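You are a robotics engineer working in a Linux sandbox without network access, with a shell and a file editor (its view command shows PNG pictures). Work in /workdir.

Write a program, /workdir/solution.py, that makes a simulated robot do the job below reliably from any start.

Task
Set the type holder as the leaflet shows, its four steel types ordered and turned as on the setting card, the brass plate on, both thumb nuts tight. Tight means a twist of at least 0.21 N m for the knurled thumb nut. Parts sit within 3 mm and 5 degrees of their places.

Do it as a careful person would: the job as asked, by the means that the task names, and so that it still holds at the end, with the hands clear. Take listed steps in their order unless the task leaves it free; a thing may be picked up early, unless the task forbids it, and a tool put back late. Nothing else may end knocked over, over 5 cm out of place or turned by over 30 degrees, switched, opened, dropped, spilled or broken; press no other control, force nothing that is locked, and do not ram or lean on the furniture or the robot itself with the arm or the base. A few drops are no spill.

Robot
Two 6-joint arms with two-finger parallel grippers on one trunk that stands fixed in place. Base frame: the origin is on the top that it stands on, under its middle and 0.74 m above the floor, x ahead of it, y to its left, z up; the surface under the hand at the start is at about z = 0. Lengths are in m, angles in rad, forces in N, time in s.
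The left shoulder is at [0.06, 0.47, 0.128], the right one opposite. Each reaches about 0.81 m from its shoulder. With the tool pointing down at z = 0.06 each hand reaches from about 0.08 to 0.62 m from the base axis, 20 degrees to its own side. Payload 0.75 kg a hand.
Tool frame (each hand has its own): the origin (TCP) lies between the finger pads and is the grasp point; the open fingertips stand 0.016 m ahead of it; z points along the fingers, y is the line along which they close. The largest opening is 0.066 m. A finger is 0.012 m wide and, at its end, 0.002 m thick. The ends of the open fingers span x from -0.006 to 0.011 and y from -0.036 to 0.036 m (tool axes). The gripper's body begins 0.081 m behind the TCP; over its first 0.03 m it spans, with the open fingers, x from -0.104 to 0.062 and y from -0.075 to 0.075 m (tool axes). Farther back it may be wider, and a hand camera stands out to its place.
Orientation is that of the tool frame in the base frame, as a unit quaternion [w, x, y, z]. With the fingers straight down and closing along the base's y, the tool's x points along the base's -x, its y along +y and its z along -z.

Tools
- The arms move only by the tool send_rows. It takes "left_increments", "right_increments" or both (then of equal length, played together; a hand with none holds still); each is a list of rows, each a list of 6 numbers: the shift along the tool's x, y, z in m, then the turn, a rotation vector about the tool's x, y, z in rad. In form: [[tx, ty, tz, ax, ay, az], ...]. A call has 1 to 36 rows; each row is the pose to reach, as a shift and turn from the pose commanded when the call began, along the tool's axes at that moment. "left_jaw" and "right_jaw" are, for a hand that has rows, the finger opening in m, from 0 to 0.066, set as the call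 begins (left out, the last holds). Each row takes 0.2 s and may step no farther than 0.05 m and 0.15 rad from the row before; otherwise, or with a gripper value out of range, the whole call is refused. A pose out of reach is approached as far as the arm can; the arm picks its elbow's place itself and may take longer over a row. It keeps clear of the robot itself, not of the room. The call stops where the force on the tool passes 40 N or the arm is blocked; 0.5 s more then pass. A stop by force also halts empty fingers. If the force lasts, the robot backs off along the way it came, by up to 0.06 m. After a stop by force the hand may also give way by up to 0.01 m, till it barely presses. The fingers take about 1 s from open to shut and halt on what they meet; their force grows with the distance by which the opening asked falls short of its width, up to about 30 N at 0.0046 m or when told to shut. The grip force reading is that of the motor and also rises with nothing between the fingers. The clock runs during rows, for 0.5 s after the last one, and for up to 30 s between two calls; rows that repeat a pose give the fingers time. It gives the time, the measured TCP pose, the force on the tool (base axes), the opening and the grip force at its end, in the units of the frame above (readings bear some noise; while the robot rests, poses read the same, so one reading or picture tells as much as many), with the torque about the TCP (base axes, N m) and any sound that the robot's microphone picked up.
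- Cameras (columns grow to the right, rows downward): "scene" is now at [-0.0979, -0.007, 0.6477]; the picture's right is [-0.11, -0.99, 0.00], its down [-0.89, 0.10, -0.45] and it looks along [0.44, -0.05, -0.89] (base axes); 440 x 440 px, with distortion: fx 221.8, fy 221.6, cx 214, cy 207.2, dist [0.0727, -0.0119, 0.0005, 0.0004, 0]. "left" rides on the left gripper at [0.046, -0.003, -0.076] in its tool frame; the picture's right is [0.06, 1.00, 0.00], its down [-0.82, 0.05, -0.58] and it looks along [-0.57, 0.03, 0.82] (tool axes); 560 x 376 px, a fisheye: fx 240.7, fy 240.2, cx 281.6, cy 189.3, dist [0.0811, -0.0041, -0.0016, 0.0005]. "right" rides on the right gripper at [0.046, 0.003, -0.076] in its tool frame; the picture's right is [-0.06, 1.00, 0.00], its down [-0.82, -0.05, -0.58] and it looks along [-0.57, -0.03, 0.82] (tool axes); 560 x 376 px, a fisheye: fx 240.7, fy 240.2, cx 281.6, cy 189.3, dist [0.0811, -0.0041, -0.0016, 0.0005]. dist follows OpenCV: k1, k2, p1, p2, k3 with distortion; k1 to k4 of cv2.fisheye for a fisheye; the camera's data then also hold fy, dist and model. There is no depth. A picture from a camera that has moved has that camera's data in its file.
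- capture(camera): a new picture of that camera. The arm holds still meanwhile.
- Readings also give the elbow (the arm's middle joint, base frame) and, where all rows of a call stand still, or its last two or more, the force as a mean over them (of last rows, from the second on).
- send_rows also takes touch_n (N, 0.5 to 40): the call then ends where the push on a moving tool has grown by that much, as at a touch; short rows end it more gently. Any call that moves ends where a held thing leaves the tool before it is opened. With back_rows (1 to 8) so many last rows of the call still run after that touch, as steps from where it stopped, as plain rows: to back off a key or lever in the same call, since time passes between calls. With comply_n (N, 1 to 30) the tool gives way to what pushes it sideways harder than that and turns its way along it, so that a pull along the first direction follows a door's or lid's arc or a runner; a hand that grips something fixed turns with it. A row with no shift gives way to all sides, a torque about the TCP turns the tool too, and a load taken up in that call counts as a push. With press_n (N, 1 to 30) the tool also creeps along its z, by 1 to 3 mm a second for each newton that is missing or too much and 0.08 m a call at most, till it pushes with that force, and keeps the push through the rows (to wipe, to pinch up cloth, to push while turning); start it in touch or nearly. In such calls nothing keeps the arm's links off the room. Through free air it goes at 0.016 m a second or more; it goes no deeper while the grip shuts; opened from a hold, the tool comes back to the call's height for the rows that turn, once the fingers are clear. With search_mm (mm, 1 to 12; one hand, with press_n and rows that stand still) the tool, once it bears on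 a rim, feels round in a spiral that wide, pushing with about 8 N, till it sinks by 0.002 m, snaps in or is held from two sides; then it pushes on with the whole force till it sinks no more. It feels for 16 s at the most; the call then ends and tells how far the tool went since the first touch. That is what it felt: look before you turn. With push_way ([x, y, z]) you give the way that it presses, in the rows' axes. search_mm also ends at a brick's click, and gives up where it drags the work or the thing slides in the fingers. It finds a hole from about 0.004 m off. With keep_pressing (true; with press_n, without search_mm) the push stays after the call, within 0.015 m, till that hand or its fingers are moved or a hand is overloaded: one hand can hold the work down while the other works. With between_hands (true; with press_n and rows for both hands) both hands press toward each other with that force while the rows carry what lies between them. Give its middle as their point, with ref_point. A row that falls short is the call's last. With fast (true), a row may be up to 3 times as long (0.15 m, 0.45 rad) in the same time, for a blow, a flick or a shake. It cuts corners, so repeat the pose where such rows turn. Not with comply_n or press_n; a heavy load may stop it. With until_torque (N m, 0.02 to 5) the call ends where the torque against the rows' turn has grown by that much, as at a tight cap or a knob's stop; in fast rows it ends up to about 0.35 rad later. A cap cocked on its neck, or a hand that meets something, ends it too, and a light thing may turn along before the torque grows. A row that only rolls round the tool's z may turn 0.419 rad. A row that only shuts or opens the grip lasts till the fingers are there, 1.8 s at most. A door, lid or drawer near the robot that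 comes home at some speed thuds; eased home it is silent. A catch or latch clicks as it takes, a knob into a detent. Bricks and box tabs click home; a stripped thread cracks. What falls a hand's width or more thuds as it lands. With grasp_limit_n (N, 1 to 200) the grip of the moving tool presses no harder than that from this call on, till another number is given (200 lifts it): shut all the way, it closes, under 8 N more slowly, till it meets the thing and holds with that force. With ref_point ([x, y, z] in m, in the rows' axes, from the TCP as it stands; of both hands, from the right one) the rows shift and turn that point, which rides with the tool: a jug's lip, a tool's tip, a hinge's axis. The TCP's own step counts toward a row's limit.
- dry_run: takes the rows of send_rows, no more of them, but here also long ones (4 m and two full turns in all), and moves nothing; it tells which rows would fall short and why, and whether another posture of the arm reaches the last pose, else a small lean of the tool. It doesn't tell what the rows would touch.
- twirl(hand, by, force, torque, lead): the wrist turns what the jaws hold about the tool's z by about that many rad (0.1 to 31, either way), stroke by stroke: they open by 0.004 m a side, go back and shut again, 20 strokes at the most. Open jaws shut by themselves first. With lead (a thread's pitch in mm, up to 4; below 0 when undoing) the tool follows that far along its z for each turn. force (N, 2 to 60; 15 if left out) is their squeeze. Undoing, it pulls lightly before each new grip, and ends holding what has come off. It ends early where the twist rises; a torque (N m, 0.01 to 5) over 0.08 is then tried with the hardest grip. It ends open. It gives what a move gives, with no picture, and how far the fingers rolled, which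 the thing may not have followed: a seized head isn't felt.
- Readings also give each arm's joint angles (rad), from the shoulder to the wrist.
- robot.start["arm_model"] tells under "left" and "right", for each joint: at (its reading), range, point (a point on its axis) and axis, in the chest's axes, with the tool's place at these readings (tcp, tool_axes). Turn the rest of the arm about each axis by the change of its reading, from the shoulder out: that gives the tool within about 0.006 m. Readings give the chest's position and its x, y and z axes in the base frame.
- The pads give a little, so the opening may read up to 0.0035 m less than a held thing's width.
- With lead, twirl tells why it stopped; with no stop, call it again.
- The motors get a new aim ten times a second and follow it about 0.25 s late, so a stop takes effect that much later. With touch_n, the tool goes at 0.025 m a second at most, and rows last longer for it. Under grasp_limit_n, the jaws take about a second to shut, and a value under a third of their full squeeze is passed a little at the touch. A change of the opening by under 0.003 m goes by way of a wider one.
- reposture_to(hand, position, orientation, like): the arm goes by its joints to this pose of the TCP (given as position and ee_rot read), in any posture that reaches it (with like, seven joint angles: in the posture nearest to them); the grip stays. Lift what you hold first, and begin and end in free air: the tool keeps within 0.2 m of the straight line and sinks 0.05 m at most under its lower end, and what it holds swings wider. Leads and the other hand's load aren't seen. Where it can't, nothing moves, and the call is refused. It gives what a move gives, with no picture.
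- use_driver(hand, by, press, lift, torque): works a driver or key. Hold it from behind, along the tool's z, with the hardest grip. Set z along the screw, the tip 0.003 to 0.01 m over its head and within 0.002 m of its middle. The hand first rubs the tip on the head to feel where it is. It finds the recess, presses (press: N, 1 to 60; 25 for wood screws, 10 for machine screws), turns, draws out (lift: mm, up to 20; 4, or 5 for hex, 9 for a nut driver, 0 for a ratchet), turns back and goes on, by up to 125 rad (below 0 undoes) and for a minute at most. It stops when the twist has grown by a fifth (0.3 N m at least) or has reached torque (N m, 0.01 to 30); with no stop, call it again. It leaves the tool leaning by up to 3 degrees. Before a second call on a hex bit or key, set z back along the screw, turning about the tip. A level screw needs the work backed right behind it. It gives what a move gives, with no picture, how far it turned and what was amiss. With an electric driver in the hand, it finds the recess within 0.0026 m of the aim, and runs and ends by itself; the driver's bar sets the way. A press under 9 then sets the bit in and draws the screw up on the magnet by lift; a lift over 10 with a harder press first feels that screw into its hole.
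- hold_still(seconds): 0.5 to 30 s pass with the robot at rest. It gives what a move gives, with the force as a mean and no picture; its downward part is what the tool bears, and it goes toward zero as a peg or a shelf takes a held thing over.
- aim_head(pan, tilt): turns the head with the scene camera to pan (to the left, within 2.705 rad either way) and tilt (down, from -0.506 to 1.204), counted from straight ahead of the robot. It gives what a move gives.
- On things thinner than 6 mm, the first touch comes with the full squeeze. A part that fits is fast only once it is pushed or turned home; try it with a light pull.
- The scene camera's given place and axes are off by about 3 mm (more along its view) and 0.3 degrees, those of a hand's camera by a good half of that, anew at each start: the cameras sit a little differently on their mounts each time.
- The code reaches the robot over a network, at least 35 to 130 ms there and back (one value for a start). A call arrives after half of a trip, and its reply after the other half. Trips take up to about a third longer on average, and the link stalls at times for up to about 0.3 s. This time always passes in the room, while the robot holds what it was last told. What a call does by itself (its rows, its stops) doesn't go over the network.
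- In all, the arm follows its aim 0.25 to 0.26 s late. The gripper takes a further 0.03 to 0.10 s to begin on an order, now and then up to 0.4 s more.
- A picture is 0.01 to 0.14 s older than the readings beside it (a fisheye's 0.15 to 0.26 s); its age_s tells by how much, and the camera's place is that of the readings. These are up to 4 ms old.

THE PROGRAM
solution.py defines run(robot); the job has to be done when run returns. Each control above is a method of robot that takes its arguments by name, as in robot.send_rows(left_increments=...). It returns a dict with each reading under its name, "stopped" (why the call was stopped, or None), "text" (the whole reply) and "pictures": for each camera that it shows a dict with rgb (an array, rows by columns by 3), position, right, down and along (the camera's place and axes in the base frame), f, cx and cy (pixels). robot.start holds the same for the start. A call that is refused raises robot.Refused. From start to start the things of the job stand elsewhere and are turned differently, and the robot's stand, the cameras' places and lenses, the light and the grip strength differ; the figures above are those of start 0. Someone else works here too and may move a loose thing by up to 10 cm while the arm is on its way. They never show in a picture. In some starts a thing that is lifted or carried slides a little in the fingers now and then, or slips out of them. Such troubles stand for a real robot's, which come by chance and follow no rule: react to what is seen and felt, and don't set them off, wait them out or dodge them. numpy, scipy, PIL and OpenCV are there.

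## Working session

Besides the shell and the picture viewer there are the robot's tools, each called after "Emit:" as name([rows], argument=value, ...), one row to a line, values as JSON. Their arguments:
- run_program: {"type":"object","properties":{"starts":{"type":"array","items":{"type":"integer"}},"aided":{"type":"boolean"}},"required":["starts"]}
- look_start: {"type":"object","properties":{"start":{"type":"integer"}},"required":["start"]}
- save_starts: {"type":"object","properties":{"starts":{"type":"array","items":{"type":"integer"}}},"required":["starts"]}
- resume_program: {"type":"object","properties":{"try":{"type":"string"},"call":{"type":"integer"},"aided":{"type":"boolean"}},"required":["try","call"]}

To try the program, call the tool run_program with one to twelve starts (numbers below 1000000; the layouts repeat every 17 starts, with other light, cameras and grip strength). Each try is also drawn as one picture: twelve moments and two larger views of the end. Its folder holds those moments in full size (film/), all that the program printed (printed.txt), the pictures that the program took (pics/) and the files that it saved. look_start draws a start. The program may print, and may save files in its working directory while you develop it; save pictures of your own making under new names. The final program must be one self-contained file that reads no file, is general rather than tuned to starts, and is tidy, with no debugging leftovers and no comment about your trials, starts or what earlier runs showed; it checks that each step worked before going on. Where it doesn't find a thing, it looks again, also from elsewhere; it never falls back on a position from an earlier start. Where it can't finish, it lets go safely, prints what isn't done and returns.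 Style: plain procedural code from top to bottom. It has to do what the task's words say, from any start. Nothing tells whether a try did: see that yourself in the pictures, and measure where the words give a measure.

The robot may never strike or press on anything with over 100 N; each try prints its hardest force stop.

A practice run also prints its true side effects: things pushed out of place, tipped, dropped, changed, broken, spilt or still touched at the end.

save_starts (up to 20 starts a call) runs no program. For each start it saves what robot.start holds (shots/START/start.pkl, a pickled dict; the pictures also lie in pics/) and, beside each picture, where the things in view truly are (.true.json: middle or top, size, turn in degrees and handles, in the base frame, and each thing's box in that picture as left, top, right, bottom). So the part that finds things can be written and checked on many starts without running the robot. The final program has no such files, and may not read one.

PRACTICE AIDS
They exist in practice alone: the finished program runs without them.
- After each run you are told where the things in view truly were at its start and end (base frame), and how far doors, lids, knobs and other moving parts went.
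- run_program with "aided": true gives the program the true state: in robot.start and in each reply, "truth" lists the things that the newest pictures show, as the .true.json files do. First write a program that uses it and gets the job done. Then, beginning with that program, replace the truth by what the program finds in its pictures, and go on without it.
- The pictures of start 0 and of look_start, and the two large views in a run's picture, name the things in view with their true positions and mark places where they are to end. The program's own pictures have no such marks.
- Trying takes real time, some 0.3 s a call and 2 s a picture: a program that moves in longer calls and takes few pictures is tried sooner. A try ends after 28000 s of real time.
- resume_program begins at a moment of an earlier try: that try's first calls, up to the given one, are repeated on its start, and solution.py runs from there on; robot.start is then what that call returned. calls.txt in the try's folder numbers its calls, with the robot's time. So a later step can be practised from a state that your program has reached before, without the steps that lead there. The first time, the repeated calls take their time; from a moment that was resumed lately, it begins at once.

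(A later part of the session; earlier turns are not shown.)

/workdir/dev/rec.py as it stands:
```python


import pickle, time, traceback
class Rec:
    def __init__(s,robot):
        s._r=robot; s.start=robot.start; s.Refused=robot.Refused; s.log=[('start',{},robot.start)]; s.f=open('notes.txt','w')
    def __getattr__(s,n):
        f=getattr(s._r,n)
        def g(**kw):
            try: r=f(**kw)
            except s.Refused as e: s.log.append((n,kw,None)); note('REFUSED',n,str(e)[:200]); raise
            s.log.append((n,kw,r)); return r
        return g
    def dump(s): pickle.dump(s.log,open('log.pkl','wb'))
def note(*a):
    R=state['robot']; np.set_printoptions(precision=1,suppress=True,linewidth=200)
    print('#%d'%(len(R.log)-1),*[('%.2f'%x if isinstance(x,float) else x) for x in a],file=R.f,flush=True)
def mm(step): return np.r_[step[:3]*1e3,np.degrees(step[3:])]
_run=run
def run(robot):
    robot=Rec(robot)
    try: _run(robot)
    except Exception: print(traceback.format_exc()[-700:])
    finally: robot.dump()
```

Emit:
run_program(starts=[0,1,2,3,4,5])

```text
start 0: the program ran to its end; ended at 2941 s after 1955 calls; force stops 1, the hardest at 51 N; side effects: none; picture: runs/027_start0/film.png
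truly, at the start (base frame, m): steel type middle [0.134, -0.033, 0.021], turned -50.0 degrees; steel type middle [0.126, 0.262, 0.021], turned 37.0 degrees; steel type middle [0.141, 0.088, 0.021], turned 11.0 degrees; steel type middle [0.176, 0.005, 0.021], turned 179.0 degrees; brass retaining plate middle [0.213, -0.29, 0.017], turned -90.0 degrees; knurled thumb nut middle [0.302, -0.286, 0.008], turned 73.0 degrees; knurled thumb nut middle [0.333, -0.058, 0.008], turned -88.0 degrees; setting card middle [0.522, 0.199, 0.089], turned -73.0 degrees; type holder leaflet middle [0.511, -0.22, 0.133], turned -85.0 degrees
truly, at the end (base frame, m): steel type middle [0.248, -0.069, 0.045], turned -90.0 degrees; steel type middle [0.248, -0.043, 0.045], turned -90.0 degrees; steel type middle [0.248, -0.017, 0.045], turned -90.0 degrees; steel type middle [0.246, 0.003, 0.049], turned -48.0 degrees; brass retaining plate middle [0.213, -0.29, 0.017], turned -90.0 degrees; knurled thumb nut middle [0.302, -0.286, 0.008], turned 73.0 degrees; knurled thumb nut middle [0.333, -0.058, 0.008], turned -88.0 degrees; type holder leaflet middle [0.511, -0.22, 0.133], turned -85.0 degrees
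Trouble: forced drop.
Trouble: forced drop.
Trouble: something lies where the fallen is to be put down.
Trouble: forced drop.
Trouble: no hand can grip the fallen.
Trouble: the fingers do not get around the fallen.
Trouble: no hand can grip the fallen.
Trouble: no hand can grip the fallen.
Trouble: no hand can grip the fallen.
Trouble: no hand can grip the fallen.
Trouble: no hand can grip the fallen.
Trouble: no hand can grip the fallen.
Trouble: the fallen is not where it was.
Not done: setting the type 7, putting the plate on, screwing the right nut on tight, screwing the left nut on tight.

start 1: the program ran to its end; ended at 2802 s after 1821 calls; force stops 0; side effects: none; picture: runs/027_start1/film.png
truly, at the start (base frame, m): steel type middle [0.153, 0.047, 0.021], turned 79.0 degrees; steel type middle [0.339, 0.211, 0.021], turned 65.0 degrees; steel type middle [0.285, 0.131, 0.021], turned 165.0 degrees; steel type middle [0.335, 0.096, 0.021], turned -69.0 degrees; brass retaining plate middle [0.212, -0.29, 0.017], turned -91.0 degrees; knurled thumb nut middle [0.336, -0.046, 0.008], turned 18.0 degrees; knurled thumb nut middle [0.29, -0.38, 0.008], turned -18.0 degrees; type holder leaflet middle [0.539, -0.273, 0.133], turned -83.0 degrees; setting card middle [0.468, 0.126, 0.089], turned -97.0 degrees
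truly, at the end (base frame, m): steel type middle [0.248, -0.069, 0.045], turned -89.0 degrees; steel type middle [0.248, -0.043, 0.045], turned -90.0 degrees; steel type middle [0.248, -0.017, 0.045], turned -90.0 degrees; steel type middle [0.255, 0.27, 0.023], turned -179.0 degrees; brass retaining plate middle [0.212, -0.29, 0.017], turned -91.0 degrees; knurled thumb nut middle [0.336, -0.046, 0.008], turned 19.0 degrees; knurled thumb nut middle [0.29, -0.38, 0.008], turned -18.0 degrees; type holder leaflet middle [0.539, -0.273, 0.133], turned -83.0 degrees
Trouble: forced drop.
Trouble: the fallen is not where it was.
Trouble: forced drop.
Trouble: forced drop.
Trouble: no hand can grip the fallen.
Trouble: no hand can grip the fallen.
Trouble: no hand can grip the fallen.
Trouble: no hand can grip the fallen.
Trouble: no hand can grip the fallen.
Trouble: no hand can grip the fallen.
Trouble: forced drop.
Trouble: no hand can grip the fallen.
Trouble: no hand can grip the fallen.
Trouble: no hand can grip the fallen.
Trouble: no hand can grip the fallen.
Trouble: no hand can grip the fallen.
Trouble: no hand can grip the fallen.
Trouble: no hand can grip the fallen.
Trouble: no hand can grip the fallen.
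Trouble: no hand can grip the fallen.
Not done: setting the type 7, putting the plate on, screwing the right nut on tight, screwing the left nut on tight.

start 2: the program ran to its end; ended at 927 s after 722 calls; force stops 0; side effects: none; picture: runs/027_start2/film.png
truly, at the start (base frame, m): steel type middle [0.157, 0.091, 0.021], turned -68.0 degrees; steel type middle [0.348, 0.159, 0.021], turned -179.0 degrees; steel type middle [0.085, 0.223, 0.021], turned 44.0 degrees; steel type middle [0.274, 0.516, 0.021], turned 60.0 degrees; brass retaining plate middle [0.213, -0.14, 0.017], turned -90.0 degrees; knurled thumb nut middle [0.131, -0.14, 0.008], turned -102.0 degrees; knurled thumb nut middle [0.273, -0.186, 0.008], turned -81.0 degrees; type holder leaflet middle [0.462, -0.129, 0.133], turned -99.0 degrees; setting card middle [0.538, 0.3, 0.089], turned -91.0 degrees
truly, at the end (base frame, m): steel type middle [0.248, 0.081, 0.045], turned -90.0 degrees; steel type middle [0.248, 0.107, 0.045], turned -90.0 degrees; steel type middle [0.248, 0.133, 0.045], turned -90.0 degrees; steel type middle [0.248, 0.159, 0.045], turned -90.0 degrees; brass retaining plate middle [0.248, 0.12, 0.053], turned -90.0 degrees; knurled thumb nut middle [0.248, 0.035, 0.07], turned -51.0 degrees; knurled thumb nut middle [0.248, 0.205, 0.07], turned 67.0 degrees; setting card middle [0.538, 0.3, 0.089], turned -91.0 degrees
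Trouble: forced drop.
Trouble: forced drop.
Trouble: forced drop.
Trouble: forced drop.
Done.

start 3: the program ran to its end; ended at 906 s after 541 calls; force stops 0; side effects: none; picture: runs/027_start3/film.png
truly, at the start (base frame, m): steel type middle [0.339, 0.423, 0.021], turned -147.0 degrees; steel type middle [0.127, 0.008, 0.021], turned -97.0 degrees; steel type middle [0.345, 0.314, 0.021], turned 132.0 degrees; steel type middle [0.299, 0.225, 0.021], turned -5.0 degrees; brass retaining plate middle [0.163, -0.19, 0.017], turned -90.0 degrees; knurled thumb nut middle [0.37, 0.128, 0.008], turned -130.0 degrees; knurled thumb nut middle [0.085, -0.233, 0.008], turned 109.0 degrees; setting card middle [0.491, 0.354, 0.089], turned -109.0 degrees; type holder leaflet middle [0.46, -0.129, 0.133], turned -86.0 degrees
truly, at the end (base frame, m): steel type middle [0.198, 0.031, 0.045], turned -90.0 degrees; steel type middle [0.189, 0.057, 0.049], turned -90.0 degrees; steel type middle [0.345, 0.314, 0.021], turned 132.0 degrees; steel type middle [0.299, 0.225, 0.021], turned -5.0 degrees; brass retaining plate middle [0.163, -0.19, 0.017], turned -90.0 degrees; knurled thumb nut middle [0.37, 0.128, 0.008], turned -130.0 degrees; knurled thumb nut middle [0.085, -0.233, 0.008], turned 109.0 degrees
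Trouble: forced drop.
Trouble: a move was refused (row 19 steps farther than a row can; nothing moved).
Trouble: a move was refused (row 19 steps farther than a row can; nothing moved).
Trouble: the left arm has no free way.
Trouble: the left arm has no free way.
Trouble: the left arm has no free way.
Trouble: the left arm has no free way.
Trouble: the left arm has no free way.
Trouble: the left arm has no free way.
Trouble: the left arm has no free way.
Trouble: the left arm has no free way.
Trouble: the left arm has no free way.
Trouble: the left arm has no free way.
Trouble: the left arm has no free way.
Trouble: the left arm has no free way.
Trouble: the left arm has no free way.
Trouble: the left arm has no free way.
Trouble: the left arm has no free way.
Trouble: the left arm has no free way.
Trouble: the left arm has no free way.
Not done: setting the type 4, setting the type 3, setting the type 7, putting the plate on, screwing the right nut on tight, screwing the left nut on tight, taking the hands away.

start 4: the program ran to its end; ended at 3168 s after 2089 calls; force stops 0; side effects: none; picture: runs/027_start4/film.png
truly, at the start (base frame, m): steel type middle [0.375, 0.341, 0.021], turned -168.0 degrees; steel type middle [0.408, 0.425, 0.021], turned 59.0 degrees; steel type middle [0.219, 0.036, 0.021], turned 43.0 degrees; steel type middle [0.143, 0.196, 0.021], turned 68.0 degrees; brass retaining plate middle [0.263, -0.19, 0.017], turned -90.0 degrees; knurled thumb nut middle [0.385, -0.082, 0.008], turned 67.0 degrees; knurled thumb nut middle [0.339, -0.22, 0.008], turned 41.0 degrees; type holder leaflet middle [0.573, -0.188, 0.133], turned -96.0 degrees; setting card middle [0.571, 0.345, 0.089], turned -77.0 degrees
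truly, at the end (base frame, m): steel type middle [0.298, 0.031, 0.045], turned -89.0 degrees; steel type middle [0.298, 0.057, 0.045], turned -91.0 degrees; steel type middle [0.298, 0.083, 0.045], turned -90.0 degrees; steel type middle [0.285, 0.353, 0.035], turned -91.0 degrees; brass retaining plate middle [0.263, -0.19, 0.017], turned -90.0 degrees; knurled thumb nut middle [0.385, -0.082, 0.008], turned 67.0 degrees; knurled thumb nut middle [0.339, -0.22, 0.008], turned 41.0 degrees; setting card middle [0.571, 0.345, 0.089], turned -77.0 degrees
Trouble: forced drop.
Trouble: forced drop.
Trouble: forced drop.
Trouble: no hand can grip the fallen.
Trouble: the 7 is not where it was.
Trouble: no hand can grip the fallen.
Trouble: no hand can grip the fallen.
Trouble: the 7 is not where it was.
Trouble: no hand can grip the fallen.
Trouble: no hand can grip the fallen.
Trouble: no hand can grip the fallen.
Trouble: no hand can grip the fallen.
Not done: setting the type 7, putting the plate on, screwing the right nut on tight, screwing the left nut on tight.

start 5: the program ran to its end; ended at 1673 s after 894 calls; force stops 0; side effects: none; picture: runs/027_start5/film.png
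truly, at the start (base frame, m): steel type middle [0.224, -0.028, 0.021], turned 68.0 degrees; steel type middle [0.191, -0.11, 0.021], turned 168.0 degrees; steel type middle [0.228, -0.091, 0.021], turned -114.0 degrees; steel type middle [0.219, 0.087, 0.021], turned -123.0 degrees; brass retaining plate middle [0.063, -0.29, 0.017], turned -90.0 degrees; knurled thumb nut middle [-0.059, -0.275, 0.008], turned 164.0 degrees; knurled thumb nut middle [0.162, -0.368, 0.008], turned 128.0 degrees; type holder leaflet middle [0.387, -0.341, 0.133], turned -97.0 degrees; setting card middle [0.351, 0.145, 0.089], turned -82.0 degrees
truly, at the end (base frame, m): steel type middle [0.106, -0.032, 0.061], turned -90.0 degrees; steel type middle [0.191, -0.11, 0.021], turned 168.0 degrees; steel type middle [0.228, -0.091, 0.021], turned -114.0 degrees; steel type middle [0.219, 0.087, 0.021], turned -123.0 degrees; brass retaining plate middle [0.063, -0.29, 0.017], turned -90.0 degrees; knurled thumb nut middle [-0.059, -0.275, 0.008], turned 164.0 degrees; knurled thumb nut middle [0.162, -0.368, 0.008], turned 128.0 degrees; type holder leaflet middle [0.387, -0.341, 0.133], turned -97.0 degrees; setting card middle [0.351, 0.145, 0.089], turned -82.0 degrees
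Trouble: forced drop.
Trouble: no hand can grip the fallen.
Trouble: no hand can grip the fallen.
Trouble: no hand can grip the fallen.
Trouble: no hand can grip the fallen.
Trouble: no hand can grip the fallen.
Trouble: no hand can grip the fallen.
Trouble: no hand can grip the fallen.
Trouble: no hand can grip the fallen.
Trouble: no hand can grip the fallen.
Not done: setting the type K, setting the type 4, setting the type 3, setting the type 7, putting the plate on, screwing the right nut on tight, screwing the left nut on tight.
```

```bash
cd /workdir; for s in 5 4 1; do echo "== $s"; n=$(grep -n "FORCED" runs/027_start$s/notes.txt | tail -1 | cut -d: -f1); tail -n +$n runs/027_start$s/notes.txt | grep -E "FORCED|TROUBLE|examine|search|take|locate" | awk '!/examine/ || $(NF-2)>0.4' | head -24 | cut -c1-120; done
```

```text
== 5
#77 FORCED drop K holder [108.5 -26.5   0. ]
#77 TROUBLE forced drop
#77 search 1 0
#95 examine [42.7 39.6  0. ] tipped 0.54 7 0.80
#173 examine [  49.9 -328.2    0. ] fallen 0.55 7 0.52
#173 TROUBLE no hand can grip the fallen
#173 search 1 0
#182 examine [33.6 35.3  0. ] tipped 0.41 7 0.76
#186 examine [42.1 44.   0. ] tipped 0.61 7 0.80
#218 examine [48.  23.8 -0. ] tipped 0.44 3 0.70
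#222 examine [43.9  0.  -0. ] fallen 0.56 7 0.76
#222 TROUBLE no hand can grip the fallen
#222 search 1 0
#230 examine [33.6 35.4  0. ] tipped 0.50 7 0.75
#238 examine [45.8 54.3  0. ] tipped 0.59 7 0.74
#268 examine [223.8 110.7  -0. ] tipped 0.50 7 0.74
#272 examine [214.6 103.6  -0. ] 7 0.53 7 0.86
#276 examine [115.8 108.5  -0. ] nut 0.46 7 0.64
#280 examine [131.1 105.9  -0. ] tipped 0.76 7 0.67
#300 examine [-35.8  30.1   0. ] tipped 0.71 7 0.80
#345 examine [-26.4  45.3  -0. ] tipped 0.75 7 0.75
#353 examine [ 75.9 108.8  -0. ] fallen 0.49 4 0.64
#357 examine [67.8 91.7 -0. ] fallen 0.66 7 0.71
#357 TROUBLE no hand can grip the fallen
== 4
#468 FORCED drop 7 tray [292.4 351.3   0. ]
#468 TROUBLE forced drop
#468 search 1 0
#484 examine [11.6 58.2  0. ] tipped 0.55 7 0.71
#529 examine [ 303.3 -175.     0. ] tipped 0.76 7 0.69
#544 examine [ 247.2 -268.9    0. ] tipped 0.48 7 0.60
#548 examine [ 248.6 -250.4    0. ] fallen 0.54 7 0.68
#548 TROUBLE no hand can grip the fallen
#548 search 1 0
#555 examine [387.9 -78.7   0. ] nut 0.72 7 0.73
#559 examine [ 334.3 -215.    -0. ] nut 0.68 7 0.69
#579 examine [27.5 44.6 -0. ] tipped 0.45 7 0.80
#583 examine [17.5 40.6 -0. ] tipped 0.45 7 0.82
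#601 examine [255.1 -24.7   0. ] tipped 0.86 7 0.68
#605 examine [373.7 -77.8   0. ] nut 0.75 7 0.57
#619 examine [ 235.7 -198.    -0. ] tipped 0.45 7 0.63
#623 examine [ 244.1 -187.4   -0. ] fallen 0.54 7 0.60
#627 examine [ 257.9 -195.7   -0. ] tipped 0.54 7 0.74
#631 examine [ 306.9 -221.3    0. ] nut 0.69 7 0.69
#635 examine [ 244.1 -103.4   -0. ] tipped 0.80 7 0.66
#639 examine [ 246.8 -175.8    0. ] tipped 0.86 7 0.60
#646 examine [359.3 -76.2   0. ] nut 0.74 7 0.74
#650 examine [236.  -26.3  -0. ] tipped 0.62 7 0.69
#667 examine [ 236.4 -125.4   -0. ] tipped 0.82 7 0.67
== 1
#619 FORCED drop 7 tray [275.3 231.6   0. ]
#619 TROUBLE forced drop
#619 search 1 0
#626 examine [ 290.6 -387.3    0. ] nut 0.64 7 0.62
#659 examine [ 298.9 -376.2    0. ] nut 0.60 7 0.63
#673 examine [ 224.6 -188.2    0. ] fallen 0.47 7 0.70
#677 examine [ 226.6 -205.8    0. ] tipped 0.91 7 0.67
#684 examine [352.5 -51.3   0. ] nut 0.76 7 0.65
#692 examine [369.  -52.1   0. ] nut 0.65 7 0.67
#710 examine [ 229.2 -394.7    0. ] tipped 0.86 7 0.70
#714 examine [ 316.  -390.6    0. ] nut 0.72 7 0.76
#728 examine [ 243.3 -268.6   -0. ] fallen 0.55 7 0.61
#728 TROUBLE no hand can grip the fallen
#728 search 1 0
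#735 examine [ 290.7 -387.2    0. ] nut 0.50 7 0.70
#739 examine [ 308.4 -395.3    0. ] nut 0.79 7 0.64
#743 examine [342.9 -50.6   0. ] nut 0.78 7 0.66
#750 examine [361.1 -39.3  -0. ] nut 0.73 7 0.78
#764 examine [ 307.9 -118.4    0. ] fallen 0.57 7 0.66
#764 TROUBLE no hand can grip the fallen
#764 search 1 0
#771 examine [ 290.9 -387.3    0. ] nut 0.52 7 0.65
#775 examine [ 306.7 -394.8    0. ] nut 0.78 7 0.75
#779 examine [342.9 -50.5   0. ] nut 0.78 7 0.69
```

```bash
cd /workdir && echo "== 3"; grep -B12 -A6 -m1 "REFUSED" runs/027_start3/notes.txt | cut -c1-190; echo "== 0"; grep -E "FORCED|TROUBLE|take|put down" runs/027_start0/notes.txt | cut -c1-170 | head -30
```

```text
== 3
#241 spot [ 388.5 -319.5    0. ] fallen 0.53 False
#241 spot [ 361.5 -180.3    0. ] nut 0.34 False
#244 dry run: 10 row 10 (row 10: the arm would meet the robot's body; short by 0.005 m and 0.401 rad; another posture of the arm reaches th
#245 dry run: 23 row 23 (row 23: the arm would meet the robot's body; short by 0.02 m and 1.885 rad; another posture of the arm reaches the
#246 dry run: 11 row 11 (row 11: the arm would meet the robot's body; short by 0.003 m and 0.0 rad; another posture of the arm reaches the 
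#247 dry run: 24 row 24 (row 24: the arm would meet the robot's body; short by 0.004 m and 0.0 rad; another posture of the arm reaches the 
#248 dry run: 10 row 10 (row 10: the arm would meet the robot's body; short by 0.005 m and 0.506 rad; another posture of the arm reaches th
#249 dry run: 23 row 23 (row 23: the arm would meet the robot's body; short by 0.018 m and 1.693 rad; another posture of the arm reaches th
#250 dry run: 11 row 11 (row 11: the arm would meet the robot's body; short by 0.004 m and 0.0 rad; another posture of the arm reaches the 
#251 dry run: 24 row 24 (row 24: the arm would meet the robot's body; short by 0.005 m and 0.0 rad; another posture of the arm reaches the 
#252 dry run: 8 row 8 (row 8: the arm would meet the robot's body; short by 0.004 m and 0.262 rad; another posture of the arm reaches the 
#253 dry run: 20 row 20 (row 20: the arm would meet the robot's body; short by 0.022 m and 2.147 rad; another posture of the arm reaches th
#255 REFUSED send_rows row 19 steps farther than a row can; nothing moved
#255 TROUBLE a move was refused (row 19 steps farther than a row can; nothing moved)
#255 search 1 0
#256 spot [  80.7 -240.8    0. ] fallen 0.53 True
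#260 examine [  80.7 -240.8    0. ] nut 0.71 7 0.77
#260 spot [116.7 374.2   0. ] fallen 0.11 False
#260 spot [346.9 334.3  -0. ] fallen 0.22 True
== 0
#58 take K right direct 0.44 lean 0.00 [134.3 -32.    0. ] [249.1 -68.5  24. ] 18.00
#76 FORCED drop K holder [ 251.4 -100.3    0. ]
#76 TROUBLE forced drop
#186 take fallen right direct 0.58 lean 0.65 [232.4 -61.3  40. ] [126.4 -83.6  20. ] 18.00
#208 put down [ 5.   3.  -1.5  0.4 -1.3 -0.2]
#228 take K right direct 0.59 lean 0.00 [120.1 -92.2   0. ] [249.1 -68.5  24. ] 18.00
#272 take 4 left direct 0.58 lean 0.00 [128.7 262.5   0. ] [249.1 -42.5  24. ] 18.00
#317 take 3 left direct 0.50 lean 0.00 [144.1  87.7   0. ] [249.1 -16.5  24. ] 18.00
#332 FORCED drop 3 tray [265.3 189.    0. ]
#332 TROUBLE forced drop
#460 take fallen left direct 0.63 lean 0.92 [282.6 190.4  14.5] [173.6 366.4  20. ] 18.00
#483 put down [17.1  1.7  0.7  0.2  0.7 -0.3]
#483 TROUBLE something lies where the fallen is to be put down
#493 put down [  3.3   0.4   6.9  -0.1 -12.9   0.7]
#506 take fallen left direct 0.85 lean 0.32 [299.6 191.5  14.5] [129. 150.  20.] 12.60
#527 put down [ 4.1  1.  -2.6  0.4 -1.7  0.2]
#552 take 3 left direct 0.41 lean 0.00 [121.7 155.5   0. ] [249.1 -16.5  24. ] 18.00
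#595 take 7 right direct 0.48 lean 0.00 [179.6   3.5   0. ] [249.1   9.5  24. ] 18.00
#611 FORCED drop 7 holder [268.7  20.1   0. ]
#611 TROUBLE forced drop
#707 TROUBLE no hand can grip the fallen
#832 take fallen left direct 0.82 lean 0.65 [242.5  -0.4  40. ] [ 113.6 -186.4   20. ] 12.60
#841 TROUBLE the fingers do not get around the fallen
#842 TROUBLE no hand can grip the fallen
#976 TROUBLE no hand can grip the fallen
#1105 TROUBLE no hand can grip the fallen
#1387 TROUBLE no hand can grip the fallen
#1494 TROUBLE no hand can grip the fallen
#1654 TROUBLE no hand can grip the fallen
#1947 take fallen right direct 0.24 lean 0.92 [ 347.9 -396.1   -0. ] [  90. -159.   20.] 18.00
```

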